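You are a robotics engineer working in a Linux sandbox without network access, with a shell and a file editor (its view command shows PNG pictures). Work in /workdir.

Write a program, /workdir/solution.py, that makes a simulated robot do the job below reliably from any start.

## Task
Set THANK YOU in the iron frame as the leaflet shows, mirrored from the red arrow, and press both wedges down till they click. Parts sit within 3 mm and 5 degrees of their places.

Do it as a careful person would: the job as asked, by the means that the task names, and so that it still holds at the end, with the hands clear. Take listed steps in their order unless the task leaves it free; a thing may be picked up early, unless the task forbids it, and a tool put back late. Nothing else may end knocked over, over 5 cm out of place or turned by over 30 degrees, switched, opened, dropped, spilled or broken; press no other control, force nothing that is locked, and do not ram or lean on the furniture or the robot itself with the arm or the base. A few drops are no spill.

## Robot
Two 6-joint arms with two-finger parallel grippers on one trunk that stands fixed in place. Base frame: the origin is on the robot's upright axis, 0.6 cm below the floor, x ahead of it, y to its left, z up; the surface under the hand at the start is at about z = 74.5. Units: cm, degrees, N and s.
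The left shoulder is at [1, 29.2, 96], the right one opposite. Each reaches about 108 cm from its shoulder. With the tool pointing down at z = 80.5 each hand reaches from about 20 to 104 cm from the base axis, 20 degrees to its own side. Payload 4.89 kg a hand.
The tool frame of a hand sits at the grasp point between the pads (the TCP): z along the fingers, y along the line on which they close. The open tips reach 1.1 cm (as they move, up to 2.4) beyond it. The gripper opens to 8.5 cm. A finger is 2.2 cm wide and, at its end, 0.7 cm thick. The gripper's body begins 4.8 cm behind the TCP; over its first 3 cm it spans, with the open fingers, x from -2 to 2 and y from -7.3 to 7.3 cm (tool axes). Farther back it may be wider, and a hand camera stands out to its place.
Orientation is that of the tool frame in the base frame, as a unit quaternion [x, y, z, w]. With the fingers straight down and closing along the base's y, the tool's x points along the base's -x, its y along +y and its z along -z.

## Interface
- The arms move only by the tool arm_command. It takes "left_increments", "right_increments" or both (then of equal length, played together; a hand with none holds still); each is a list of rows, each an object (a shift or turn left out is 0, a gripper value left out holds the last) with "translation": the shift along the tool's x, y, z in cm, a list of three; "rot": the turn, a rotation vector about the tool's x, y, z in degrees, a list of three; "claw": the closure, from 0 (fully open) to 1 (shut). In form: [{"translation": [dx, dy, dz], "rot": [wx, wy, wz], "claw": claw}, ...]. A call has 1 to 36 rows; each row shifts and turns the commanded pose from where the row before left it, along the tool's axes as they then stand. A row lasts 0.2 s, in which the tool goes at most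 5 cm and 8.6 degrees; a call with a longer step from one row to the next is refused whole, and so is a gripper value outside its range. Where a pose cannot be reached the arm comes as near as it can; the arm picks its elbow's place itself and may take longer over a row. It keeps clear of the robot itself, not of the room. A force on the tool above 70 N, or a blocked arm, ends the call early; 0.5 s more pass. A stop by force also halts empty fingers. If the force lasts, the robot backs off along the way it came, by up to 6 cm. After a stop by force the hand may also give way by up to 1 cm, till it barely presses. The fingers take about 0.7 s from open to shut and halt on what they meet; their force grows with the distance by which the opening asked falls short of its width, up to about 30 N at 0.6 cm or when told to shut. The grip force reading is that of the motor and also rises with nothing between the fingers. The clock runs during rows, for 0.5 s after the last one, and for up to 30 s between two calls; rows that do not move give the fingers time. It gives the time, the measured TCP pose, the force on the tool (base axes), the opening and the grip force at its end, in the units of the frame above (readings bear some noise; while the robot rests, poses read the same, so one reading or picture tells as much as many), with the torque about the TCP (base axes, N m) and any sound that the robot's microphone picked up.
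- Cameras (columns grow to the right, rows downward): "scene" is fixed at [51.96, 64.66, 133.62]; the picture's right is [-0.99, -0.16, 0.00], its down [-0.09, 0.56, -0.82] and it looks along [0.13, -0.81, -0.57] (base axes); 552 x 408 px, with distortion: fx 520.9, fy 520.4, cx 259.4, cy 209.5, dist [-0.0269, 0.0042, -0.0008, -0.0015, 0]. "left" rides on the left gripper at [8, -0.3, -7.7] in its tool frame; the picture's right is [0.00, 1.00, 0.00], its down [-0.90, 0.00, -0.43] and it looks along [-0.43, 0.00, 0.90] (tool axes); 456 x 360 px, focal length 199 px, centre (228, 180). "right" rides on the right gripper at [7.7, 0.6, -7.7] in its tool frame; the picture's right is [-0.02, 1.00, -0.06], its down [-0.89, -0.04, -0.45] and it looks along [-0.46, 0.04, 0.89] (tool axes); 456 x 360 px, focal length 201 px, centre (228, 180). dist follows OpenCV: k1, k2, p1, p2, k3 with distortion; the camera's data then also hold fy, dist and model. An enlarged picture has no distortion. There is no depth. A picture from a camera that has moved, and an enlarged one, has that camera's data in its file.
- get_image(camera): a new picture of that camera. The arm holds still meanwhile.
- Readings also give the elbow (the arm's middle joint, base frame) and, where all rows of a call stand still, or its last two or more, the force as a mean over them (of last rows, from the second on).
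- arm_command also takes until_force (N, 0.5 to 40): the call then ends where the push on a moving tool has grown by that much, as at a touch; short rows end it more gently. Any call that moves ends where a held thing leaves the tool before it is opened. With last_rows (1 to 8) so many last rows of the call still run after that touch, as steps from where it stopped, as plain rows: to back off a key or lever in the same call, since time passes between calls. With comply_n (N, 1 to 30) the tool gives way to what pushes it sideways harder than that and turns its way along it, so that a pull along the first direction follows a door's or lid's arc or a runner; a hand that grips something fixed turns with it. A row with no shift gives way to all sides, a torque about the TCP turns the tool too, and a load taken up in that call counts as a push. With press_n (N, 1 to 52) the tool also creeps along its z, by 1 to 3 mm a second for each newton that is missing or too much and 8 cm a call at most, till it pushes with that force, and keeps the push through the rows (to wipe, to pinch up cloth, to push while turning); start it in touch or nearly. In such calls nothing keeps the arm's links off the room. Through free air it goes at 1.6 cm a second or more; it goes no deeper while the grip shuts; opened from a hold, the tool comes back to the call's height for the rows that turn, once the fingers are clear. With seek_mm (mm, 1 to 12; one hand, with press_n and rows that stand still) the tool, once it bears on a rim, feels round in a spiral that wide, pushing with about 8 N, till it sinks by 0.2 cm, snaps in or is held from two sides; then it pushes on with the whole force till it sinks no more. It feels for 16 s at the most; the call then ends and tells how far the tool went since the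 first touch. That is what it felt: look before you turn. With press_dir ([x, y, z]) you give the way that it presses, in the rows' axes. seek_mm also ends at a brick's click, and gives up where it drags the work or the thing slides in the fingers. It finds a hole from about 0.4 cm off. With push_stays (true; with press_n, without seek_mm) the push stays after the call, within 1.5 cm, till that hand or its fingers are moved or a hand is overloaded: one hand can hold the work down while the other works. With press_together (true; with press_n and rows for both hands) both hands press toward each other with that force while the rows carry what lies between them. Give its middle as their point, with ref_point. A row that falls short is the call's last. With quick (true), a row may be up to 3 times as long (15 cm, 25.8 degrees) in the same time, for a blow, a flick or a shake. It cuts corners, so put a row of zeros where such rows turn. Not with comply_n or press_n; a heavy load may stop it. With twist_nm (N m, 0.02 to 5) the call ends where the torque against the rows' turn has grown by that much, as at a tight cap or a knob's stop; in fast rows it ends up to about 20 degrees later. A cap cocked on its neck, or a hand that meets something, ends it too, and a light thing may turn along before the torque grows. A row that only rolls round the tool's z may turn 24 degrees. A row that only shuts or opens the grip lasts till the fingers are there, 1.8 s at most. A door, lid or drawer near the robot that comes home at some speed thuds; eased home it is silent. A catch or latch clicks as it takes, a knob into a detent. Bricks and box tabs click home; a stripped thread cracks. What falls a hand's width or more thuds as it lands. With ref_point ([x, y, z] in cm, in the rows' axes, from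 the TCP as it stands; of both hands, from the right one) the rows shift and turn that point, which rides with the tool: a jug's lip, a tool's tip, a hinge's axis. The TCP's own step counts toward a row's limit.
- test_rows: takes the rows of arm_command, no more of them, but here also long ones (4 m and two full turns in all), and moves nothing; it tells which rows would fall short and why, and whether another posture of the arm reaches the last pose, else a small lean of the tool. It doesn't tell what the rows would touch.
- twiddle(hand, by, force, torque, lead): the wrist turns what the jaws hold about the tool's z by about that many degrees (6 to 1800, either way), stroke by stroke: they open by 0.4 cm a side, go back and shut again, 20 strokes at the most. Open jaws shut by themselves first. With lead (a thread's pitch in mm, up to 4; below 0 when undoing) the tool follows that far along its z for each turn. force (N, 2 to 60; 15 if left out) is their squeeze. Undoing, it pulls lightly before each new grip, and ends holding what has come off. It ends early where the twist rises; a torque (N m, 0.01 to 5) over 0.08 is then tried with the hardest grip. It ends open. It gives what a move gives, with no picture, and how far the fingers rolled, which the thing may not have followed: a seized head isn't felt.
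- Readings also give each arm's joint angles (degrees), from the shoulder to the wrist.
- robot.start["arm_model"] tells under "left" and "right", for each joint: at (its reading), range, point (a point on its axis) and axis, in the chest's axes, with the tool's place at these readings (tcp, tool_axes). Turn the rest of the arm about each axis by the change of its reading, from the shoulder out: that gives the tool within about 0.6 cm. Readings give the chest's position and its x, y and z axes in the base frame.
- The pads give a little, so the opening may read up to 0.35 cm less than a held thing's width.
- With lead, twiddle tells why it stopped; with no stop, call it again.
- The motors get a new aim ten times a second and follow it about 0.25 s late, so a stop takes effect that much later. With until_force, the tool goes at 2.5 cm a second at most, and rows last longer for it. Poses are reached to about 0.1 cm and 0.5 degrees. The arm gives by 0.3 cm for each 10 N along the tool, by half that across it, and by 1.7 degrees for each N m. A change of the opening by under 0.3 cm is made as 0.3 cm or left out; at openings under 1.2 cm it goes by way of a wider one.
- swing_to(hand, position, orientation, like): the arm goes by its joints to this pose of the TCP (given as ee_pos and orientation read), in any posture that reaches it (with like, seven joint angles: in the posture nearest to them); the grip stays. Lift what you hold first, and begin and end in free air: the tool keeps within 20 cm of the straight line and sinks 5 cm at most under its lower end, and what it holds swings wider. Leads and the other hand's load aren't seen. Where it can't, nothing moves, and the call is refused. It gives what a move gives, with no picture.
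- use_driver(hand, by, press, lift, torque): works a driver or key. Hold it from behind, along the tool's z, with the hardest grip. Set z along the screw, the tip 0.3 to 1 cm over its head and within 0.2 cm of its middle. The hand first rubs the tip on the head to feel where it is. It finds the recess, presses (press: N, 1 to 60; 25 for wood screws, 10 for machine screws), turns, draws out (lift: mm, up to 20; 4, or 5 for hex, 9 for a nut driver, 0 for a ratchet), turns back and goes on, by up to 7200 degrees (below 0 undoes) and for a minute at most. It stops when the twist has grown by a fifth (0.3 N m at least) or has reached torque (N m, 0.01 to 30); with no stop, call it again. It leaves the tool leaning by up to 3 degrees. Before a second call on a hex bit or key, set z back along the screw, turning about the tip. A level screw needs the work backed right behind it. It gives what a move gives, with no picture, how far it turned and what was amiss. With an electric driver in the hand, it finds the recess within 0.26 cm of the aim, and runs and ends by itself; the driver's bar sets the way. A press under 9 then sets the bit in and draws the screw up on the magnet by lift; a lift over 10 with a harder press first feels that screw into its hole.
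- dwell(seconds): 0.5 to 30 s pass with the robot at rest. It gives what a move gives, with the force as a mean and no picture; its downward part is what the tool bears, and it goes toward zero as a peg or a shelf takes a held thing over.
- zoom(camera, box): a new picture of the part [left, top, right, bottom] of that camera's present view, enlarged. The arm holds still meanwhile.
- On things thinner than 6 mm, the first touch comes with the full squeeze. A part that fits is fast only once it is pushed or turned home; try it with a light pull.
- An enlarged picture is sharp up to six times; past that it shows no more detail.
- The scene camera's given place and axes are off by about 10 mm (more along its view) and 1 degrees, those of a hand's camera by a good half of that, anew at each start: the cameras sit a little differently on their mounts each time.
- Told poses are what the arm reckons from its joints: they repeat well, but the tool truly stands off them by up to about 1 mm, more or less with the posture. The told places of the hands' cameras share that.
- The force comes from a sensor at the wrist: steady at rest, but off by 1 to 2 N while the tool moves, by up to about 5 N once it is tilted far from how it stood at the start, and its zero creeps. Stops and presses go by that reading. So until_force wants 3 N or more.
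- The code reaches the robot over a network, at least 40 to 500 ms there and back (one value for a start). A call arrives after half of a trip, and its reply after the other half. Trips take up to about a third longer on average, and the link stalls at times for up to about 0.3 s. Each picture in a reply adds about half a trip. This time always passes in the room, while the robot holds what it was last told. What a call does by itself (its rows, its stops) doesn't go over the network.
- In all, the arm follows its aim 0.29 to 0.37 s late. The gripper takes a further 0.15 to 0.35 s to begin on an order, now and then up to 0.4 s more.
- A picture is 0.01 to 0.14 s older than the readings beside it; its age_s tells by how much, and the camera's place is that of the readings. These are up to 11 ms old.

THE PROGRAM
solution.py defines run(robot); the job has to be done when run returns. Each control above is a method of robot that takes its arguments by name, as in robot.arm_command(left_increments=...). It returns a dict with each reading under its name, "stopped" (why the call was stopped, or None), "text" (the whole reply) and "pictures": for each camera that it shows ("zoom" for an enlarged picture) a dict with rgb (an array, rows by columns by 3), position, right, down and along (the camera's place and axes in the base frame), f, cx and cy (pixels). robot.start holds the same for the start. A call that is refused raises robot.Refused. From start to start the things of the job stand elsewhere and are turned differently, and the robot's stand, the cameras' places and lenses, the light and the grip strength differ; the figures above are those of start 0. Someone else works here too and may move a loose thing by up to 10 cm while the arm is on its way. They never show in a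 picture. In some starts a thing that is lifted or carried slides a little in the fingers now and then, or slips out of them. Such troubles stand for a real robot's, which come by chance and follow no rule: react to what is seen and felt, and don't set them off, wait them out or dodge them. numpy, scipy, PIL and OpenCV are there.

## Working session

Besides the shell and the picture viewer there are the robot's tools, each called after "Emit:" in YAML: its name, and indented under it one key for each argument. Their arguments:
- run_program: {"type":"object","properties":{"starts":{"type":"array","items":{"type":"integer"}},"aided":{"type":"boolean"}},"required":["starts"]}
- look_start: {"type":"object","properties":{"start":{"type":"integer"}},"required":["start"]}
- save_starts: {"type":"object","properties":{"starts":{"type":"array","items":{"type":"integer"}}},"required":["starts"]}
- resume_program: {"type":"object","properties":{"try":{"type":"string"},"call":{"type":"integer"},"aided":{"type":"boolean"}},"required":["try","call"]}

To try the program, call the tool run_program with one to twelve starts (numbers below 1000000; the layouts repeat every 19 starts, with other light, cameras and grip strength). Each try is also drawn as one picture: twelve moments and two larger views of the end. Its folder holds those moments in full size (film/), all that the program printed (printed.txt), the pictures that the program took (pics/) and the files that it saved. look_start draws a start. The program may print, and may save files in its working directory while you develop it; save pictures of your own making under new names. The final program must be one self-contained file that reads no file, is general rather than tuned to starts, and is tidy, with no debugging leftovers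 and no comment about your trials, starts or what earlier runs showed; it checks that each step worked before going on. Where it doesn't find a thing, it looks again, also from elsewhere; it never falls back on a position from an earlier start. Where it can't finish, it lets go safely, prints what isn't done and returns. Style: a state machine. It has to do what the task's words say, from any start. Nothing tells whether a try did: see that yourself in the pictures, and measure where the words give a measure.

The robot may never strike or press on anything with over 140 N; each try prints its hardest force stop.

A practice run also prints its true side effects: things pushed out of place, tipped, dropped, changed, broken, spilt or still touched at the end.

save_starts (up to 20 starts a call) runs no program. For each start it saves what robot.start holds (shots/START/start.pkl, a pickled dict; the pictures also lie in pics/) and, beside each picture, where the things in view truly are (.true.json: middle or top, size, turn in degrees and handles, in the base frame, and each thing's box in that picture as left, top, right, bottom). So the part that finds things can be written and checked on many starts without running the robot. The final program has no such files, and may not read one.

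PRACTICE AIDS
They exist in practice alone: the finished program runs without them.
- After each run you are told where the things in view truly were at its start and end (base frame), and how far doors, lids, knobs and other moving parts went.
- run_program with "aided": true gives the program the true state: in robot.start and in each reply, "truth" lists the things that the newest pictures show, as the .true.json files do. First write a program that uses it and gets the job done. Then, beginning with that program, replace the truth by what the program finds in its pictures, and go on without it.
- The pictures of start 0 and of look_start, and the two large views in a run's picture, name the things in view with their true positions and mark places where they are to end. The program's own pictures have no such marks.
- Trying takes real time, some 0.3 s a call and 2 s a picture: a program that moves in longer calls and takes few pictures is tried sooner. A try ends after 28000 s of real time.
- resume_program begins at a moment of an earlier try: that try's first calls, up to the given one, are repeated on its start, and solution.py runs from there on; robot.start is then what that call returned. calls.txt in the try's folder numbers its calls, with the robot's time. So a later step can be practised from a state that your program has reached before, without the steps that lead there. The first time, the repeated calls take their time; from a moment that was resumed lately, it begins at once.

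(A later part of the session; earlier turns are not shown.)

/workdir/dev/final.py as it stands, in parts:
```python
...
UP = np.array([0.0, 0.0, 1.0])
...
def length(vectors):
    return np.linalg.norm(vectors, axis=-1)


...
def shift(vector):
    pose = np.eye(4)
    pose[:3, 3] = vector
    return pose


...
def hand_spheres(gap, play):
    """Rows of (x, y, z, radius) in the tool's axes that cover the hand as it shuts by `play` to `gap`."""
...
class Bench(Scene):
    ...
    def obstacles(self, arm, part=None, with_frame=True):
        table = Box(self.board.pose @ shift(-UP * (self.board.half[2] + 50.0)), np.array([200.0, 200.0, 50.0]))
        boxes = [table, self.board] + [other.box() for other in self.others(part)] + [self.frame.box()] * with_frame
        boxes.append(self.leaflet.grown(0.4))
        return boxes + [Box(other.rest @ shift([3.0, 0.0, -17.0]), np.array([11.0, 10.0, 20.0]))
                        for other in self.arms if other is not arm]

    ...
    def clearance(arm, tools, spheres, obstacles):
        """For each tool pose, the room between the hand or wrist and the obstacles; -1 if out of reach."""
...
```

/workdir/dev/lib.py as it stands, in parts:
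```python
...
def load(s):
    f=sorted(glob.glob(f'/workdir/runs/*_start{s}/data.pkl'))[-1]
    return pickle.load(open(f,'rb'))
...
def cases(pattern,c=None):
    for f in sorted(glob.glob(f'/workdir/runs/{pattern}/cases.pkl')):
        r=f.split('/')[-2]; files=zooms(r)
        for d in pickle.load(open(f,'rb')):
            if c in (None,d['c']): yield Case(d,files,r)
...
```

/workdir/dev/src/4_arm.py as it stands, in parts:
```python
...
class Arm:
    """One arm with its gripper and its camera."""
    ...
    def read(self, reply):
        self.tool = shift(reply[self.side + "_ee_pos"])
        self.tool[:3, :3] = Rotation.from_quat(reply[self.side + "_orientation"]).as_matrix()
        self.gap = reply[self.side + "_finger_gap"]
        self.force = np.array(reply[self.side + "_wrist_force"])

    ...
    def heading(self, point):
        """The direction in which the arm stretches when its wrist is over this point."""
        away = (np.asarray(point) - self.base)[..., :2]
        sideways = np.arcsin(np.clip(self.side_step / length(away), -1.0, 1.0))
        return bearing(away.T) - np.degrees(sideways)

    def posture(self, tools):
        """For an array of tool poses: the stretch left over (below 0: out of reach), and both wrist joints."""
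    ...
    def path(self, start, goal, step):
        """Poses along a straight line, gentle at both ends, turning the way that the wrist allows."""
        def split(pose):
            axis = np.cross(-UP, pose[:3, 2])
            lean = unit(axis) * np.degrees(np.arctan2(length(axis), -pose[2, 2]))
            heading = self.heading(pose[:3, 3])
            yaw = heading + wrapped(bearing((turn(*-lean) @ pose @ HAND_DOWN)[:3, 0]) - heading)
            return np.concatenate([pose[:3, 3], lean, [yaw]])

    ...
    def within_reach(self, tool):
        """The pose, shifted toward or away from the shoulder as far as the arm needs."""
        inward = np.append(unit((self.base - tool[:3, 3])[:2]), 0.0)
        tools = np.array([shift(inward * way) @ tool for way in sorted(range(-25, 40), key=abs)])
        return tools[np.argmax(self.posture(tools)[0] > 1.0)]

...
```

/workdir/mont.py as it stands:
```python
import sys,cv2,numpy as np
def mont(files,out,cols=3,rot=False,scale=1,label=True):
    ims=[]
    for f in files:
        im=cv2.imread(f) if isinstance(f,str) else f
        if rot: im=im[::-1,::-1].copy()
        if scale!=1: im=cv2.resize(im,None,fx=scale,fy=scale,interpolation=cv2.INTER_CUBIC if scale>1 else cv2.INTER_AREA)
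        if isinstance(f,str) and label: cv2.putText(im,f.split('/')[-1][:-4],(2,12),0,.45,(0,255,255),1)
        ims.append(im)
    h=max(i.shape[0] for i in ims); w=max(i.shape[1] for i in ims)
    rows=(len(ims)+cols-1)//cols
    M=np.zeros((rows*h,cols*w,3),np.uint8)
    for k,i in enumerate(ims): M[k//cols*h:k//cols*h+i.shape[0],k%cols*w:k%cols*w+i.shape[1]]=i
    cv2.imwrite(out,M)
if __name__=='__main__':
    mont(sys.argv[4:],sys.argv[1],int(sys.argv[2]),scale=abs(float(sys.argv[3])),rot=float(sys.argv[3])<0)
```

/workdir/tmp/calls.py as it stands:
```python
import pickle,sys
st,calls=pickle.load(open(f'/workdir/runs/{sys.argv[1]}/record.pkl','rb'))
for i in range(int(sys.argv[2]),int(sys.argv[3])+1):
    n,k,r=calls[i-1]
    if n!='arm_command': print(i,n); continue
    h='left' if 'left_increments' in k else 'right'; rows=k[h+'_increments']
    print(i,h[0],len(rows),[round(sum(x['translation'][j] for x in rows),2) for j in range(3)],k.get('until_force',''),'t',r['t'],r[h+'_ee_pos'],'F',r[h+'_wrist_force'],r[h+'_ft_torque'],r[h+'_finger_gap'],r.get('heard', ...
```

```bash
cd /workdir && cat dev/src/3_scene.py; sed -n 292,322p dev/src/6_job.py
```

```text
# ------------------------------------------------------------------------------------------------
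# Finding the board, the leaflet and the parts

BOARD_THICKNESS = 0.78
LEAFLET_LEAN = 30.0
EDGE_SLOPE, LEAST_SLOPE = 20.0, 6.0  # of a part that lies across the board's edge
UPRIGHT = (np.eye(4),)
SIDEWAYS = (turn(y=90), turn(y=-90), turn(x=90), turn(x=-90))
UPSIDE_DOWN = (turn(x=180),)
SAME_PLACE = 1.0  # the middles of two parts are never nearer than this
GOOD_MATCH, FAIR_MATCH, CLEAR_LEAD = 0.12, 0.22, 0.025  # in terms of `mismatch`


def mosaic(views, plane, half, density):
    """The mean of the views' layers on a rectangle, and a view that looks squarely at it."""
    flats = [view.facing(plane, half, density) for view in views]
    seen = np.array([flat.seen for flat in flats])
    layers = (np.array([flat.layers for flat in flats]) * seen[..., None]).sum(axis=0)
    flats[0].seen = seen.max(axis=0)
    return layers / np.maximum(seen.sum(axis=0, dtype=np.float32), 1)[..., None], flats[0]


def find_board(views, frame):
    """The green rectangle that the frame lies on."""
    plane = frame.pose @ shift(-UP * FRAME_HEIGHT * frame.scale)
    layers, flat = mosaic(views, plane, (60.0, 35.0), 4.0)
    iron = ndimage.binary_dilation(frame.paint(flat), iterations=8)
    patches, _ = ndimage.label(ndimage.binary_opening((layers[..., GREEN] > 0.5) | iron, iterations=4))
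    pixels = np.argwhere((patches == np.median(patches[iron])) & ~iron)[:, ::-1]
    if len(pixels) < np.count_nonzero(iron):
        return None
    points = flat.at_level(pixels, plane[2, 3])
    _, _, yaw = cv2.minAreaRect(points[:, :2].astype(np.float32))
    axes = turn(z=bearing(plane[:3, 0]) + (yaw - bearing(plane[:3, 0]) + 45.0) % 90.0 - 45.0)
    low, high = np.percentile(carry(inverse(axes), points), (0.1, 99.9), axis=0)
    low, high = low - (0.15, 0.15, BOARD_THICKNESS), high + (0.15, 0.15, 0.0)
    return Box(axes @ shift((low + high) / 2), (high - low) / 2)


def find_leaflet(views, board):
    """The card that leans behind the board: the plane on which two views agree about its print."""
    half, density = (40.0, 15.0), 2.0

    def card(distance, yaw, lean):
        return (board.pose @ shift([0.0, board.half[1] + distance, -board.half[2]]) @ turn(z=yaw)
                @ turn(x=90.0 - lean) @ shift([0.0, half[1], 0.0]))

    def shared_print(place):
        flats = [view.facing(card(*place), half, density) for view in views]
        both = cv2.erode(flats[0].seen * flats[1].seen, np.ones((5, 5)))
        first, second = (ndimage.gaussian_laplace(flat.layers[..., LIGHT], 1.2) * both for flat in flats)
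        return first * second / (1e-6 + np.sqrt((first ** 2).sum() * (second ** 2).sum()))

    place = max(itertools.product(range(-6, 20), range(-24, 25, 3), [LEAFLET_LEAN]),
                key=lambda place: shared_print(place).sum())
    place = minimize(lambda place: -shared_print(place).sum(), place, method="Nelder-Mead",
                     options={"initial_simplex": place + np.eye(4, 3), "xatol": 0.05}).x
    shares = np.cumsum(shared_print(place).sum(axis=0))
    if shares[-1] < 0.6:
        return None
    left, right = (np.argmax(shares > share * shares[-1]) / density - half[0] for share in (0.03, 0.97))
    return Box(card(*place) @ shift([(left + right) / 2, 0.0, -4.0]),
               np.array([(right - left) / 2 + 3.0, half[1] + 0.5, 4.0]))


def grounds(board, frame, point):
    """The planes that a part near this point may rest on: table, board, frame, or a slope between them."""
    planes = []
    for box in (frame.box(), board):
        local = carry(inverse(box.pose), point)
        beyond = np.abs(local[:2]) - box.half[:2]
        middle = box.pose @ shift([local[0], local[1], 0.0])
        slopes = [np.eye(3)[axis] * np.sign(local[axis]) for axis in range(2) if -1.0 < beyond[axis] and beyond.max() < 3.0]
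        if beyond.max() < 0.8:
            planes.append(middle @ shift(UP * box.half[2]))
            if box is not board:
                planes.append(middle @ shift(UP * (box.half[2] - CHANNEL_DEPTH * frame.scale)))
                middle = middle @ shift(UP * 0.4)
                slopes = np.vstack([np.eye(3)[:2], -np.eye(3)[:2]])
        planes += [middle @ turn(*np.cross(UP, outward) * EDGE_SLOPE) for outward in slopes]
        if beyond.max() < -0.8:
            return planes
    return planes + [middle @ shift(-UP * board.half[2])]


def resting(kind, scale, face):
    """The pose of a part that rests on the plane z = 0, turned by `face`."""
    return shift(-UP * Part(kind, face, scale).box().corners()[:, 2].min()) @ face


def resting_guesses(kinds, faces, planes, scale):
    for kind, face, plane in itertools.product(kinds, faces, planes):
        pose = resting(kind, scale, face)
        for yaw in range(0, 180 if kind in SYMMETRIC else 360, 15):
            yield Part(kind, plane @ turn(z=yaw) @ pose, scale)


def match_parts(views, point, guesses):
    """Each guess slid to where it matches the views best; the best ones first."""
    density, size, reach = 6.0, 4.0, 2.0
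    pairs, matches = [], []
    for view in views:
        flat = view.facing(shift(point), (size + reach,) * 2, density)
        yellow, green = flat.layers[..., YELLOW], flat.layers[..., GREEN]
        plain = 1 - yellow - green
        evidence = cv2.merge([yellow - 1.3 * green - plain, 0.45 * plain - 0.6 * yellow - 1.1 * green])
        pairs.append((evidence * flat.seen[..., None], view.facing(shift(point), (size,) * 2, density)))
    for guess in guesses:
        scores = 0.0
        for evidence, small in pairs:
            stencil = np.float32(guess.paint(small, relief=False)[..., None] == (WOOD, INK))
            scores += cv2.matchTemplate(evidence, stencil, cv2.TM_CCORR)
        _, score, _, (column, row) = cv2.minMaxLoc(scores)
        offset = [column / density - reach, reach - row / density, 0.0]
        matches.append((score, guess.moved(shift(offset) @ guess.pose)))
    return [part for _, part in sorted(matches, key=lambda match: -match[0])]


def widened(image, pixels):
    return cv2.dilate(image, np.ones((2 * int(pixels) + 1,) * 2))


def mismatch(part, view):
    """How badly the part explains the view: the share of wrong pixels, and some for edges not found."""
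    part = fit(part, [view], NEAR_REACHES, NEARBY_POSE)
    labels = part.paint(view)
    shown = np.count_nonzero(labels * view.seen)
    if shown <= 0.3 * np.count_nonzero(labels):
        return 1.0
    rim = widened(labels, 0.25 * view.density(part.position)) > 0
    yellow, green = view.layers[..., YELLOW], view.layers[..., GREEN]
    wrong = np.choose(labels, [np.maximum(2 * yellow - 1, 0) * rim, np.maximum(1 - 2 * yellow, green),
                               np.maximum(yellow, green)])
    return (wrong * view.seen).sum() / shown + 0.15 * (1 - part.quality)


def distinct(parts, angle):
    """Those of the parts that differ from all before them in kind or by more than this angle."""
    kept = []
    for part in parts:
        if all(part.kind != other.kind or part.angle_to(other.pose) > angle for other in kept):
            kept.append(part)
            yield part


def fit_resting(part, views, reaches):
    """Fits a part that lies somewhere; one that is about level is taken to be quite level."""
    size = ANY_SIZE * (part.kind in SPARES)
    if length(part.slope()) > LEAST_SLOPE:
        part = fit(part, views, reaches, ANY_POSE + size)
    if length(part.slope()) <= LEAST_SLOPE:
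        part = fit(part.moved(placed(turn(*-part.slope()) @ part.pose, part.position)), views, reaches, RESTING_POSE + size)
    return part


class Spots:
    """A map of what looks like parts within a rectangle."""
    DENSITY = 4.0
    LEAST = 0.25

    def __init__(self, views, area, board, frame):
        self.area = area
        layers, flat = mosaic(views, area.pose, area.half[:2] + 6.0, self.DENSITY)
        self.seen = flat.seen > 0
        rows, columns = np.indices(self.seen.shape)
        self.points = flat.at_level(np.column_stack([columns.ravel(), rows.ravel()]), area.pose[2, 3])
        self.points = self.points.reshape(*rows.shape, 3)
        open_board = (board.plan_distance(self.points) < -2.0) & (frame.box().plan_distance(self.points) > 2.0)
        yellow = ndimage.grey_closing(np.maximum(2 * layers[..., YELLOW] - 1, 0), size=7)
        self.cover = ndimage.white_tophat(np.where(open_board, 1 - layers[..., GREEN], yellow) * self.seen, size=40)
        self.strength = ndimage.gaussian_filter(self.cover, 0.8 * self.DENSITY)

    def lacks(self, part):
        """Whether the map shows that nothing is where this part was."""
        near = (length((self.points - part.position)[..., :2]) < 0.6) & self.seen
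        return self.area.plan_distance(part.position) < 0 and near.any() and self.strength[near].max() < self.LEAST

    def middles(self):
        peaks = (self.strength == ndimage.maximum_filter(self.strength, size=15)) & (self.strength > self.LEAST)
        points = self.points.reshape(-1, 3)
        return [np.average(points, axis=0, weights=self.cover.ravel() * (length(points - peak) < 2.5))
                for peak in self.points[peaks] if self.area.plan_distance(peak) < 0]


class Scene:
    """What is known about the things on the table."""

    def __init__(self):
        self.frame = self.board = self.leaflet = None
        self.loose = []
        self.filled = []  # the slots whose parts are in place

    def others(self, part=None):
        """All known parts, save the one that is where `part` is."""
        parts = self.loose + [self.frame.seat(slot) for slot in self.filled]
        return [other for other in parts if part is None or length(other.position - part.position) > SAME_PLACE]

    def forget(self, part):
        self.loose = [other for other in self.loose if length(other.position - part.position) > SAME_PLACE]

    def is_seated(self, part, slot, proud=0.0):
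        """Whether the part sits in the slot, or stands in it at most `proud` too high."""
        seat = self.frame.seat(slot)
        x, y, z = carry(inverse(seat.pose), part.position)
        return (part.kind == slot.kind and abs(x) < 0.3 and abs(y) < 0.2 and -0.3 < z < 0.25 + proud
                and part.angle_to(seat.pose) < 5.0 + 8.0 * proud)

    def isolated(self, view, part, others):
        """The view without the other parts, save where this one hides them, and without its sunken foot."""
        distance = length(part.position - view.position)
        nearer = [length(other.position - view.position) < distance for other in others]
        bodies = [other.box().corners() for other in others]
        alone, whole = view.without(bodies), part.paint(view) > 0
        alone.seen |= view.without(itertools.compress(bodies, nearer)).seen & whole
        if self.frame.box().plan_distance(part.position) < 0:
            upper = np.maximum(part.box().corners(), (-np.inf, -np.inf, self.frame.position[2] + 0.2))
            beside = view.without([upper]).seen
            alone.seen &= 1 - (beside & widened(beside & whole, 0.3 * view.density(part.position)))
        return alone

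    def rate(self, guess, views, others, reaches=FAR_REACHES):
        """The guess fitted to the views, and its mismatch."""
        part = fit_resting(guess, [self.isolated(view, guess, others) for view in views], reaches)
        return part, np.mean([mismatch(part, self.isolated(view, part, others)) for view in views])

    def confirm(self, known, views):
        """The part as the views show it, if it is still about where it was thought to be; else None."""
        part, wrong = self.rate(known, views, self.others(known))
        still = length(part.position - known.position) < SAME_PLACE and part.angle_to(known.pose) < 8.0
        return part if wrong < FAIR_MATCH and still else None

    def recognise(self, views, point, guesses):
        """The new part that fits the views best, its mismatch, and its lead over the next different guess."""
        others = self.others()
        bare = [view.without(other.box().corners() for other in others) for view in views]
        free = (guess for guess in match_parts(bare, point, guesses)
                if all(other.box().distance(guess.position) > 0.2 for other in others))
        rated = dict(self.rate(guess, views, others, FAR_REACHES[:-2]) for guess in itertools.islice(distinct(free, 19.0), 14))
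        best, rival, *_ = *distinct(sorted(rated, key=rated.get), 35.0), None, None
        return best, rated.get(best, 1.0), rated.get(rival, 1.0) - rated.get(best, 1.0)
        bench.forget(known)
        self.plan, self.holding = self.plan._replace(part=part, grasp=inverse(part.pose) @ arm.tool), True
        arm.move(bench.carried(part) @ grasp, step=1.5)
        return self.bring if self.plan.slot else self.set_down

    def set_down(self):
        """Puts the part on the board, from where it can be taken in a better way or by the other hand."""
        bench, (_, arm, part, grasp, _, goal, _) = self.bench, self.plan
        self.doubt = goal[:3, 3]
        self.travel(bench.carried(part.moved(goal)) @ grasp)
        with contextlib.suppress(Setback):
            self.measure_grasp(arm.look(self.held().box().grown(0.7)))
        if abs(arm.gap - self.plan.width) > 0.4:
            raise Setback(f"the {part.kind} has slipped")
        arm.move(shift(UP * 3.0) @ goal @ self.plan.grasp, step=1.5)
        if arm.feel(-UP * 2.2, TOUCH + 1.0, step=0.3):
            raise Setback(f"the {part.kind} met something over the board")
        arm.feel(-UP * 1.1, TOUCH, step=0.1)
        bench.loose.append(part.moved(goal))
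        self.let_go(PICK_PLAY)
        return self.choose

    def seat(self):
        """The pose that the held part is to have in the frame."""
        twins = self.bench.frame.seat(self.plan.slot).twins()
        return max(twins, key=lambda twin: twin[:3, 0] @ self.plan.goal[:3, 0])

    def over_seat(self):
        return self.bench.carried(self.plan.part.moved(self.seat())) @ self.plan.grasp

    def bring(self):
```

```bash
cd /workdir && grep -n "PRINT\|^\[" runs/014_start5/log.txt | cut -c1-150 | sed -n 1,70p; ls runs/014_start5
```

```text
1:[find_frame] #0 t=0 pic=0 cpu=1
2:[calibrate] #5 t=11 pic=2 cpu=1
5:[survey] #30 t=65 pic=14 cpu=3
20:[pick] #103 t=255 pic=50 cpu=30 T right 1.334 slot [ 35.68 -68.76  74.83] [-0.    0.    2.19] [0. 0. 0.]
23:[bring] #109 t=271 pic=51 cpu=30
27:[insert] #112 t=274 pic=53 cpu=30
33:[check_seat] #123 t=295 pic=54 cpu=30
36:[pick] #124 t=295 pic=55 cpu=31 H right 1.791 slot [ 39.27 -63.15  74.78] [-0.45  0.    2.19] [0. 0. 0.]
39:[bring] #131 t=312 pic=56 cpu=31
43:[insert] #134 t=316 pic=58 cpu=31
49:[check_seat] #143 t=334 pic=59 cpu=31
52:[pick] #144 t=334 pic=60 cpu=31 A right 2.054 slot [ 52.01 -15.79  74.8 ] [-0.45  0.    2.19] [0. 0. 0.]
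55:[bring] #150 t=352 pic=61 cpu=31
59:[insert] #153 t=359 pic=63 cpu=31
65:[check_seat] #161 t=375 pic=64 cpu=31
68:[pick] #162 t=375 pic=65 cpu=32 N right 1.701 slot [ 51.22 -60.9   74.81] [-0.    0.    2.19] [0. 0. 0.]
71:[bring] #168 t=389 pic=66 cpu=32
75:[insert] #171 t=393 pic=68 cpu=32
81:[check_seat] #181 t=412 pic=69 cpu=32
84:[pick] #182 t=412 pic=70 cpu=32 K right 2.388 slot [ 72.76 -24.74  74.8 ] [-0.45  0.    2.19] [  -0.   -0. -180.]
87:[bring] #188 t=427 pic=71 cpu=32
91:[insert] #191 t=432 pic=73 cpu=32
97:[check_seat] #203 t=453 pic=74 cpu=32
100:[pick] #204 t=453 pic=75 cpu=33 Y right 1.763 slot [ 33.39 -61.36  74.8 ] [ 0.   -0.    2.19] [  -0.   -0. -180.]
103:[bring] #210 t=471 pic=76 cpu=33
107:[insert] #213 t=478 pic=78 cpu=33
113:[check_seat] #225 t=500 pic=79 cpu=33
116:[pick] #226 t=500 pic=80 cpu=33 O right 2.096 slot [ 55.59 -55.08  74.81] [-0.    0.    2.19] [0. 0. 0.]
119:[bring] #232 t=514 pic=81 cpu=33
123:[insert] #235 t=517 pic=83 cpu=33
129:[check_seat] #245 t=537 pic=84 cpu=33
132:[pick] #246 t=537 pic=85 cpu=34 U right 2.709 slot [ 58.32 -14.02  74.79] [-0.45  0.    2.19] [0. 0. 0.]
135:[bring] #253 t=552 pic=86 cpu=34
139:[insert] #256 t=557 pic=88 cpu=34
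145:[check_seat] #264 t=574 pic=89 cpu=34
148:[pick] #265 t=574 pic=90 cpu=34 sprig right 2.499 slot [ 72.37 -17.15  74.78] [-0.    0.    2.19] [0. 0. 0.]
151:[bring] #271 t=590 pic=91 cpu=34
155:[insert] #274 t=595 pic=93 cpu=34
161:[check_seat] #283 t=613 pic=94 cpu=34
164:[inspect] #284 t=613 pic=95 cpu=34
193:[pick] #288 t=620 pic=97 cpu=36 wedge right 2.992 slot [ 34.73 -50.24  74.78] [-0.45  0.    2.19] [0. 0. 0.]
196:[bring] #294 t=637 pic=98 cpu=36
200:[insert] #297 t=639 pic=100 cpu=36
205:[bring] #306 t=656 pic=101 cpu=37
209:[insert] #309 t=658 pic=103 cpu=37
215:[check_seat] #316 t=673 pic=104 cpu=37
218:[press] #317 t=673 pic=105 cpu=37
222:[pick] #327 t=694 pic=106 cpu=38 wedge left 16.305 STOP [ 34.58 -35.41  73.97] [2.16 0.   1.24] [ 0. 60.  0.]
223:PRINT Setback in pick: the left hand does not get to its pose
224:[recover] #332 t=709 pic=106 cpu=38
233:[pick] #369 t=801 pic=123 cpu=52 wedge left 16.376 STOP [ 34.58 -35.43  73.95] [2.16 0.   1.24] [ 0. 60.  0.]
234:PRINT Setback in pick: the left hand does not get to its pose
235:[recover] #373 t=816 pic=123 cpu=52
243:[pick] #406 t=893 pic=138 cpu=63 wedge left 16.494 STOP [ 34.57 -35.43  73.92] [2.16 0.   1.24] [ 0. 60.  0.]
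244:PRINT Setback in pick: the left hand does not get to its pose
245:[recover] #410 t=908 pic=138 cpu=63
252:[pick] #440 t=981 pic=151 cpu=73 wedge left 16.348 STOP [ 34.57 -35.42  73.96] [2.16 0.   1.24] [ 0. 60.  0.]
253:PRINT Setback in pick: the left hand does not get to its pose
254:[recover] #444 t=997 pic=151 cpu=73
261:[pick] #475 t=1070 pic=165 cpu=83 wedge left 16.433 STOP [ 34.57 -35.42  73.94] [2.16 0.   1.24] [ 0. 60.  0.]
262:PRINT Setback in pick: the right hand has no clear way
263:[recover] #475 t=1070 pic=165 cpu=83
265:[pick] #479 t=1081 pic=167 cpu=84 wedge left 16.433 STOP [ 34.57 -35.42  73.94] [2.16 0.   1.24] [ 0. 60.  0.]
266:PRINT Setback in pick: the left hand does not get to its pose
267:[recover] #483 t=1094 pic=167 cpu=84
276:[pick] #520 t=1184 pic=184 cpu=97 wedge left 16.347 STOP [ 34.57 -35.42  73.96] [2.16 0.   1.24] [ 0. 60.  0.]
277:PRINT Setback in pick: the left hand does not get to its pose
278:[recover] #524 t=1199 pic=184 cpu=97
289:[pick] #565 t=1302 pic=203 cpu=115 wedge left 16.370 STOP [ 34.56 -35.41  73.95] [2.16 0.   1.24] [ 0. 60.  0.]
290:PRINT Setback in pick: the left hand does not get to its pose
calls.txt
cases.pkl
film
film.png
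log.txt
pics
printed.txt
record.pkl
solution.py
```

```bash
cd /workdir && python3 tmp/calls.py 014_start5 327 333; python3 - <<'E'
import pickle
st,calls=pickle.load(open('/workdir/runs/014_start5/record.pkl','rb'))
for i in (329,330,331):
    print(calls[i][2]['text'][:1200]); print()
import json
print(json.dumps(st['arm_model']['left']))
print(json.dumps(st['arm_model']['right']))
E
```

```text
327 r 10 [0.06, 0.2, -6.89]  t 694.3 [57.56, -34.81, 83.76] F [-0.3, 0.0, -0.4] [0.02, -0.04, -0.01] 0.0  
328 r 11 [-24.46, -17.74, -24.2]  t 698.5 [38.62, -60.87, 107.97] F [0.3, 0.3, -0.3] [-0.03, 0.05, -0.01] 0.0  
329 r 2 [-0.27, 0.16, -0.04]  t 699.8 [38.96, -60.98, 108.07] F [-0.1, 0.1, -0.3] [0.0, 0.0, 0.0] 0.0  
330 l 24 [22.15, -78.4, 41.34]  t 706.3 [31.89, -30.06, 80.77] F [-1.1, -0.1, -1.2] [-0.05, -0.17, 0.08] 4.32  
331 l 2 [-1.4, -2.13, 1.69]  t 708.2 [31.87, -30.19, 80.81] F [-0.4, 0.6, -1.1] [-0.12, -0.08, 0.01] 4.32  
332 l 2 [-1.32, -2.02, 1.69]  t 709.4 [31.87, -30.19, 80.8] F [-0.4, 0.5, -1.1] [-0.11, -0.07, 0.02] 4.32  
333 l 4 [-0.76, -0.04, -1.36]  t 711.2 [31.83, -30.2, 82.28] F [-0.6, 0.6, -1.4] [-0.14, -0.14, 0.01] 4.32  
t: 706.3
left_ee_pos: [31.89, -30.06, 80.77]
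left_orientation: [0.335, 0.908, -0.098, 0.232]
left_wrist_force: [-1.1, -0.1, -1.2]
left_ft_torque: [-0.05, -0.17, 0.08]
left_finger_gap: 4.32
left_grip_force: 0.0
left_joint angles: [63.2, 44.4, 0.0, 93.5, 165.7, 99.6, 20.3]
left_elbow: [18.8, 15.12, 126.29]
left hand out of reach, approached as far as the arm can: row 22 (row 22: the arm would meet the other arm; short by 0.8 cm and 1.0 degrees)
right_ee_pos: [38.98, -61.0, 108.04]
right_orientation: [0.427, 0.904, -0.003, -0.001]
right_wrist_force: [0.0, 0.6, 0.3]
right_ft_torque: [-0.07, 0.0, 0.01]
right_finger_gap: 0.0
right_grip_force: 34.9
right_joint angles: [-50.3, -18.3, 0.0, 114.3, 96.1, 90.4, 0.3]
right_elbow: [-2.0, -31.31, 136.4]
left joints allow a turn about the tool's z of: [190.0, -50.0]
chest position: [0.01, -0.0, 95.99]
chest axes: [[1.0, 0.0, 0.0], [0.0, 1.0, 0.0], [0.0, 0.0, 1.0]]

t: 708.2
left_ee_pos: [31.87, -30.19, 80.81]
left_orientation: [0.335, 0.908, -0.098, 0.232]
left_wrist_force: [-0.4, 0.6, -1.1]
left_ft_torque: [-0.12, -0.08, 0.01]
left_finger_gap: 4.32
left_grip_force: 0.0
left_joint angles: [63.3, 44.5, 0.0, 93.3, 165.5, 99.6, 20.4]
left_elbow: [18.8, 15.12, 126.29]
left hand out of reach, approached as far as the arm can: row 1 (row 1: the arm would meet the other arm; short by 2.9 cm and 3.0 degrees)
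right_ee_pos: [38.98, -61.0, 108.04]
right_orientation: [0.427, 0.904, -0.003, -0.001]
right_wrist_force: [0.0, 0.2, 0.3]
right_ft_torque: [-0.02, 0.0, 0.02]
right_finger_gap: 0.0
right_grip_force: 35.4
right_joint angles: [-50.3, -18.3, 0.0, 114.3, 96.1, 90.4, 0.3]
right_elbow: [-2.0, -31.31, 136.4]
left joints allow a turn about the tool's z of: [190.0, -50.0]
chest position: [0.01, -0.0, 95.99]
chest axes: [[1.0, 0.0, 0.0], [0.0, 1.0, 0.0], [0.0, 0.0, 1.0]]

t: 709.4
left_ee_pos: [31.87, -30.19, 80.8]
left_orientation: [0.335, 0.908, -0.098, 0.232]
left_wrist_force: [-0.4, 0.5, -1.1]
left_ft_torque: [-0.11, -0.07, 0.02]
left_finger_gap: 4.32
left_grip_force: 0.0
left_joint angles: [63.3, 44.6, 0.0, 93.3, 165.5, 99.6, 20.4]
left_elbow: [18.79, 15.0, 126.31]
left hand out of reach, approached as far as the arm can: row 1 (row 1: the arm would meet the other arm; short by 2.9 cm and 3.0 degrees)
right_ee_pos: [38.98, -61.0, 108.04]
right_orientation: [0.427, 0.904, -0.003, -0.001]
right_wrist_force: [-0.3, 0.4, 0.2]
right_ft_torque: [-0.04, -0.04, 0.01]
right_finger_gap: 0.0
right_grip_force: 35.2
right_joint angles: [-50.3, -18.3, 0.0, 114.3, 96.1, 90.4, 0.3]
right_elbow: [-2.0, -31.31, 136.4]
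left joints allow a turn about the tool's z of: [190.0, -50.0]
chest position: [0.01, -0.0, 95.99]
chest axes: [[1.0, 0.0, 0.0], [0.0, 1.0, 0.0], [0.0, 0.0, 1.0]]

{"at": [28.6, 21.35, 0.0, 76.41, 97.73, 89.99, 28.65], "range": [[-170.0, 170.0], [-95.0, 112.0], [0.0, 0.0], [2.0, 164.0], [-66.0, 273.0], [-170.0, 170.0], [-175.0, 175.0]], "point": [[6.0, 42.0, 0.0], [-0.6, 29.88, 0.0], [-0.6, 29.88, 0.0], [19.25, 33.98, 39.58], [53.36, 15.39, 34.29], [47.28, 4.24, 34.29], [56.05, -0.55, 24.28]], "axis": [[0.0, 0.0, -1.0], [0.4786, 0.878, 0.0], [0.0, 0.0, 0.0], [0.4786, 0.878, 0.0], [-0.4786, -0.878, 0.0], [0.878, -0.4786, -0.0005], [0.0005, 0.0, 1.0]], "slides": [false, false, false, false, false, false, false], "tcp": [56.04, -0.55, 10.08], "tool_axes": [[-1.0, -0.0009, 0.0005], [-0.0009, 1.0, 0.0], [-0.0005, 0.0, -1.0]]}
{"at": [-45.4, -31.45, 0.0, 136.63, 105.17, 90.03, -45.4], "range": [[-170.0, 170.0], [-95.0, 112.0], [0.0, 0.0], [2.0, 164.0], [-66.0, 273.0], [-170.0, 170.0], [-175.0, 175.0]], "point": [[6.0, -42.0, 0.0], [15.83, -32.31, 0.0], [15.83, -32.31, 0.0], [-9.07, -25.72, 36.26], [17.49, -52.66, 25.99], [26.54, -43.74, 25.99], [33.55, -50.86, 15.99]], "axis": [[0.0, 0.0, 1.0], [0.712, 0.7022, 0.0], [0.0, 0.0, 0.0], [0.712, 0.7022, 0.0], [-0.712, -0.7022, 0.0], [-0.7022, 0.712, 0.0003], [-0.0005, -0.0001, -1.0]], "slides": [false, false, false, false, false, false, false], "tcp": [33.55, -50.86, 1.79], "tool_axes": [[-1.0, -0.0001, 0.0005], [-0.0001, 1.0, -0.0001], [-0.0005, -0.0001, -1.0]]}
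```

View /workdir/runs/014_start5/film.png

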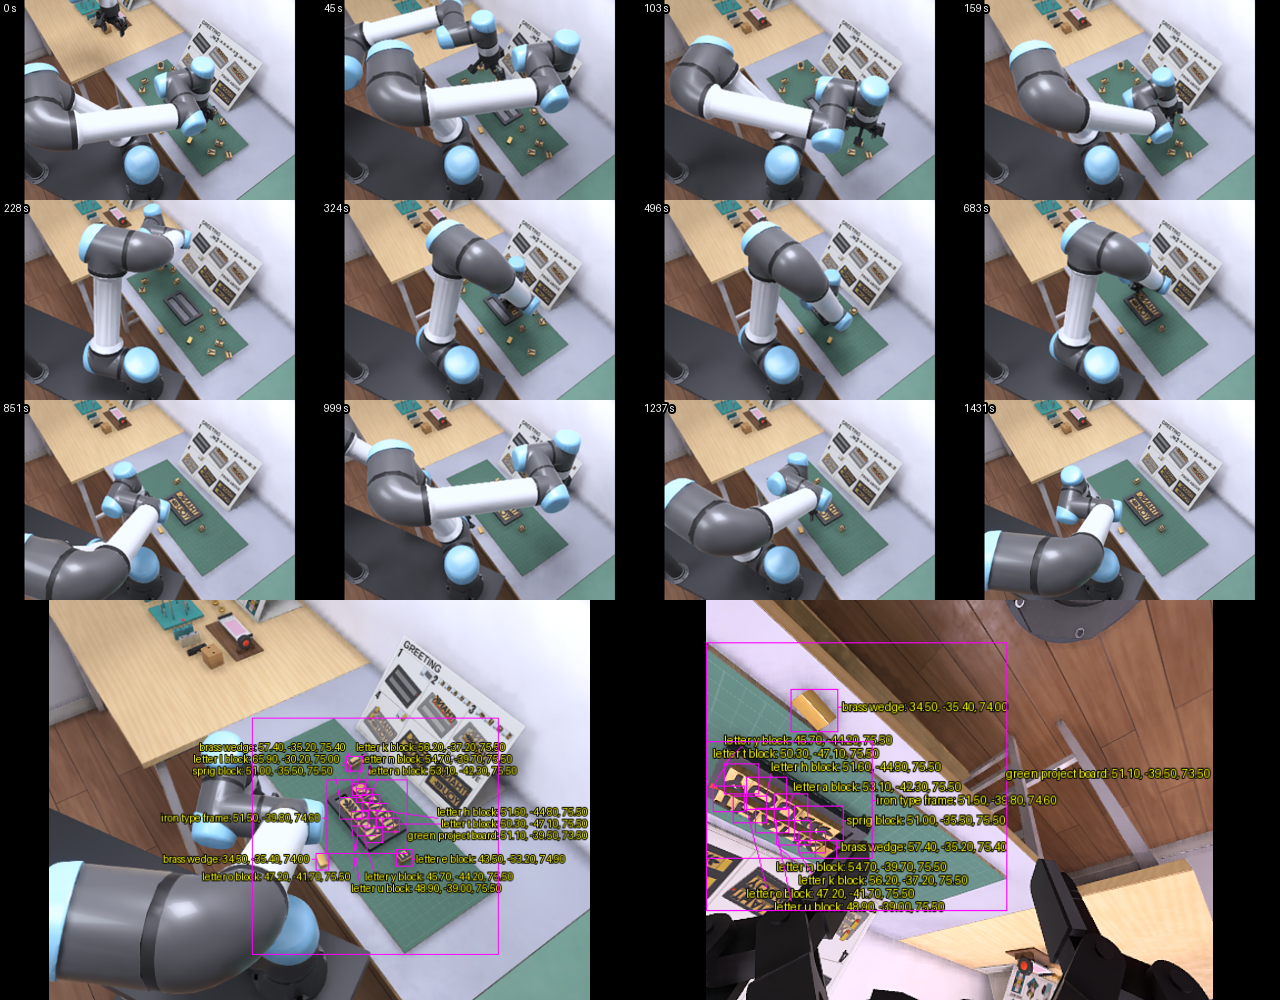

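```bash
cd /workdir && cat dev/lib.py; cat tmp/plan.py | head -60
```

```text
import os
os.environ.setdefault('OMP_NUM_THREADS','1'); os.environ.setdefault('OPENBLAS_NUM_THREADS','1')
import glob,pickle,time,sys,json
sys.path.insert(0,'/workdir')
for _f in sorted(glob.glob('/workdir/dev/src/[0-9]*.py')):
    exec(compile(open(_f).read(),_f,'exec'))
from mont import mont
np.set_printoptions(suppress=True,linewidth=200,precision=2)
def load(s):
    f=sorted(glob.glob(f'/workdir/runs/*_start{s}/data.pkl'))[-1]
    return pickle.load(open(f,'rb'))
def V(d):
    rgb=cv2.GaussianBlur(d['rgb'].astype(np.float32),(0,0),0.8)
    h,w=rgb.shape[:2]
    return View(rgb,d['pose'],d['f'],d['centre'],d['white'],np.unpackbits(d['seen'])[:h*w].reshape(h,w))
def bgr(v): return np.clip(v.rgb,0,255).astype(np.uint8)[...,::-1].copy()
def kind_of(t):
    n=t['name']
    if n.startswith('letter'): return n.split()[1].upper()
    if 'sprig' in n: return 'sprig'
    if 'wedge' in n: return 'wedge'
def draw(im,v,thing,col=(0,0,255),k=1):
    p,n,r=v.visible_outline(thing)
    for q in v.project(p) if len(p) else []:
        x,y=np.round((q+.5)*k-.5).astype(int)
        if 0<=x<im.shape[1] and 0<=y<im.shape[0]: im[y,x]=col
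    return im
DS=[1,3,4,5,7,9,12,16,21,24]
def truths(D):
    TT={}
    for d in D['cal']+[x['over'] for c,T,st in D['scan'] for x in st]:
        for t in d['truth']: TT[t['name'],tuple(t['centre'])]=t
    return list(TT.values())
exec(open('/workdir/dev/replay.py').read())
def zooms(r): return sorted(glob.glob(f'/workdir/runs/{r}/pics/*_zoom.png'),key=lambda f:int(f.split('/')[-1].split('_')[0]))
class Case:
    def __init__(s,d,files,run):
        s.__dict__.update(d); s.files=files; s.raw=d['views']; del s.views; s.n=s.raw[-1]['n']; s.run=run
        S=s.S=Bench([]); S.frame=d['frame'] and Frame(*d['frame']); S.loose=[Part(*p) for p in d['loose']]; S.filled=[SLOTS[i] for i in d['filled']]
        S.board=d['board'] and Box(*d['board']); S.leaflet=d['leaflet'] and Box(*d['leaflet'])
        s.held=d['held'] and Part(*d['held']); s.part=d.get('part') and Part(*d['part'])
    @cached_property
    def views(s): return [V({**d,'rgb':cv2.imread(s.files[d['n']-1])[...,::-1]}) for d in s.raw]
def cases(pattern,c=None):
    for f in sorted(glob.glob(f'/workdir/runs/{pattern}/cases.pkl')):
        r=f.split('/')[-2]; files=zooms(r)
        for d in pickle.load(open(f,'rb')):
            if c in (None,d['c']): yield Case(d,files,r)
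def dots(v,f,text=''):
    im=bgr(v); im[v.seen==0]=(im[v.seen==0]*.7+(50,0,0)).astype(np.uint8)
    p,n,r=v.visible_outline(f)
    if len(p):
        miss,found=v.find_edges(p,n,r,FINE); ok=found&(np.abs(miss)<np.maximum(.03,1.2/v.density(p)))
        for q,o in zip(v.project(p),ok): cv2.circle(im,tuple(np.round(q).astype(int)),1,(0,255,0) if o else (0,0,255),-1)
    cv2.putText(im,text,(2,16),0,.55,(0,255,255),2); return im
exec(open('/workdir/dev/lib.py').read())
W=pickle.load(open(sys.argv[1],'rb'))
for s,(fr,b,L,found) in W.items():
    class R: start=pickle.load(open(f'/workdir/shots/{s}/start.pkl','rb'))
    arms=[Arm(R,k) for k in('right','left')]; B=Bench(arms); B.frame,B.board,B.leaflet,B.loose=fr,b,L,list(found)
    t0=time.time(); o=[]
    for slot in SLOTS:
        for n in range(5):
            p=B.next_move([q for q in B.loose if q.kind==slot.kind],slot)
            if p is None: o.append(slot.kind+':NONE'); break
            T=p.part.pose@p.grasp; lean=np.degrees(np.arccos(min(1,-T[2,2])))
            p.arm.tool=p.arm.aim=B.carried(p.part)@p.grasp; p.arm.gap=p.width; B.forget(p.part)
            r=B.route(p.arm,B.carried(p.part.moved(p.goal))@p.grasp,p.part.moved(B.carried(p.part)))
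            o.append(f"{p.part.kind[:2]}{'' if p.slot else '*'}:{p.arm.side[0]}{p.cost:.1f}"+(f"/{lean:.0f}" if lean>3 else '')+('' if r and len(r)==1 else f' R{r and len(r)}'))
            if p.slot: B.seated[slot]=inverse(fr.pose)@p.goal; break
            B.loose.append(p.part.moved(p.goal))
    print(s,' '.join(o),round(time.time()-t0))
```

```bash
cd /workdir && python3 - <<'E'
import pickle,glob,re,collections
for f in sorted(glob.glob('runs/01[0-9]_start*/record.pkl')):
    st,calls=pickle.load(open(f,'rb'))
    c=collections.Counter()
    for i,(n,k,r) in enumerate(calls):
        if isinstance(r,str): c['REF '+r[:60]]+=1; continue
        for l in r['text'].split('\n'):
            if 'out of reach' in l: c[re.sub(r'[\d.]+','#',l)[0:5]+re.sub(r'[\d.]+','#',l)[60:130]]+=1; 
    print(f,dict(c))
E
```

```text
runs/010_start7/record.pkl {}
runs/010_start9/record.pkl {}
runs/011_start4/record.pkl {'REF row 1 steps farther than a row can; nothing moved': 1}
runs/011_start7/record.pkl {'REF row 1 steps farther than a row can; nothing moved': 1}
runs/013_start12/record.pkl {}
runs/013_start4/record.pkl {}
runs/013_start7/record.pkl {}
runs/013_start9/record.pkl {}
runs/014_start0/record.pkl {}
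runs/014_start1/record.pkl {}
runs/014_start10/record.pkl {}
runs/014_start2/record.pkl {}
runs/014_start3/record.pkl {}
runs/014_start5/record.pkl {'left w # (row #: the arm would meet the other arm; short by # cm and # degr': 21}
runs/014_start6/record.pkl {}
runs/014_start8/record.pkl {}
```

```bash
cd /workdir && cat > tmp/a.py <<'E'
exec(open('/workdir/dev/lib.py').read())
st,calls=pickle.load(open('/workdir/runs/014_start5/record.pkl','rb'))
class R: start=st
arms=[Arm(R,k) for k in('right','left')]
for a in arms: a.read(calls[330][2]); print(a.side,a.base,a.side_step,a.wrist_link,a.hand_length,a.upper_arm,a.forearm,a.posture(a.tool[None]), a.rest[:3,3], a.heading(a.rest[:3,3]))
C=list(cases('014_start5'))[-1]
B=C.S; B.arms=arms
last=[r for n,k,r in calls if n=='arm_command'][-1]
a=arms[0]; a.read(last); a.aim=a.tool; print(a.tool, last['right_joint angles'])
sph=hand_spheres(a.gap,0.); obs=B.obstacles(a)
for rise in (0.0, 5.0, 12.0, 24.0):
    detour = shift(rise * (UP - 0.4 * B.board.pose[:3, 1]))
    stations = [a.within_reach(detour @ end) for end in (a.aim, a.rest) if rise] + [a.rest]
    poses = np.array([pose for leg in zip([a.aim] + stations, stations) for pose in a.path(*leg, 2.0)])
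    print(rise,B.clearance(a,poses,sph,obs)); print(length((a.posture(poses)[1]-a.base)[:,:2]))
E
python3 tmp/a.py
```

```text
right [  6.01 -41.98  96.01] 13.394107999999997 9.998732000000002 24.19179 42.50395906408068 39.20038337982082 (array([36.82]), array([[ 39.09, -60.89, 132.23]]), array([[ 22.39, -61.74, 132.22]])) [ 38.92 -60.98 108.01] -50.638865546626114
left [ 6.01 42.02 96.01] -13.404969999999999 9.995709 24.208660000000002 42.49457233271437 39.20541149947022 (array([24.99]), array([[ 23.26, -22.12, 101.95]]), array([[31.26, -8.19, 97.31]])) [ 38.92  61.02 108.01] 50.656367285445874
[[ -0.94  -0.25   0.25  30.9 ]
 [ -0.24   0.97   0.06 -20.04]
 [ -0.26  -0.    -0.97  90.55]
 [  0.     0.     0.     1.  ]] [18.5, -22.7, 0.0, 150.2, 142.4, 91.2, 4.1]
0.0 [ 1.4 -1.  -1.  -1.  -1.  -1.  -1.  -1.  -1.  -1.  -1.  -1.  -1.   1.4  1.4  1.4  1.4  1.4  1.4  1.4  1.4  1.4  1.4  1.4]
[27.36 26.61 25.96 25.43 25.02 24.73 24.58 24.57 24.69 24.94 25.33 25.83 26.46 27.19 28.02 28.94 29.95 31.03 32.18 33.39 34.65 35.96 37.31 38.  ]
5.0 [ 1.4  1.4  1.4  1.4 -1.  -1.  -1.  -1.  -1.  -1.  -1.  -1.  -1.  -1.  -1.  -1.  -1.  -1.  -1.   1.4  1.4  1.4  1.4  1.4  1.4  1.4  1.4  1.4  1.4  1.4  1.4  1.4]
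[27.71 27.59 27.48 27.44 26.97 26.09 25.32 24.66 24.12 23.71 23.43 23.3  23.31 23.46 23.75 24.17 24.72 25.39 26.17 27.06 28.03 29.08 30.21 31.4  32.66 33.96 35.31 36.   36.33 37.   37.67 38.  ]
12.0 [ 1.4  1.4  1.4  1.4  1.4  1.4  1.4  1.4 -1.  -1.  -1.  -1.  -1.  -1.  -1.  -1.  -1.  -1.  -1.  -1.  -1.  -1.  -1.  -1.  -1.  -1.   1.4  1.4  1.4  1.4  1.4  1.4  1.4  1.4  1.4  1.4  1.4  1.4  1.4
  1.4]
[27.71 27.58 27.48 27.39 27.31 27.26 27.22 27.2  26.65 25.62 24.67 23.83 23.1  22.5  22.03 21.71 21.53 21.51 21.65 21.93 22.36 22.93 23.63 24.44 25.36 26.37 27.47 28.64 29.87 31.17 32.51 33.2  33.54
 34.23 34.91 35.6  36.29 36.97 37.66 38.  ]
24.0 [ 1.4  1.4  1.4  1.4  1.4  1.4  1.4  1.4  1.4  1.4  1.4  1.4  1.4  1.4 -1.  -1.  -1.  -1.  -1.  -1.  -1.  -1.  -1.  -1.  -1.  -1.  -1.  -1.  -1.  -1.  -1.  -1.  -1.  -1.  -1.  -1.   1.4  1.4  1.4
  1.4  1.4  1.4  1.4  1.4  1.4  1.4  1.4  1.4  1.4  1.4  1.4  1.4]
[27.7  27.57 27.46 27.36 27.29 27.24 27.2  27.19 27.2  27.22 27.27 27.33 27.42 27.47 26.8  25.51 24.28 23.14 22.09 21.14 20.31 19.62 19.07 18.69 18.49 18.46 18.61 18.93 19.43 20.08 20.86 21.77 22.79
 23.91 25.11 26.38 27.71 28.4  28.77 29.51 30.25 30.99 31.72 32.46 33.2  33.94 34.68 35.42 36.15 36.89 37.63 38.  ]
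```

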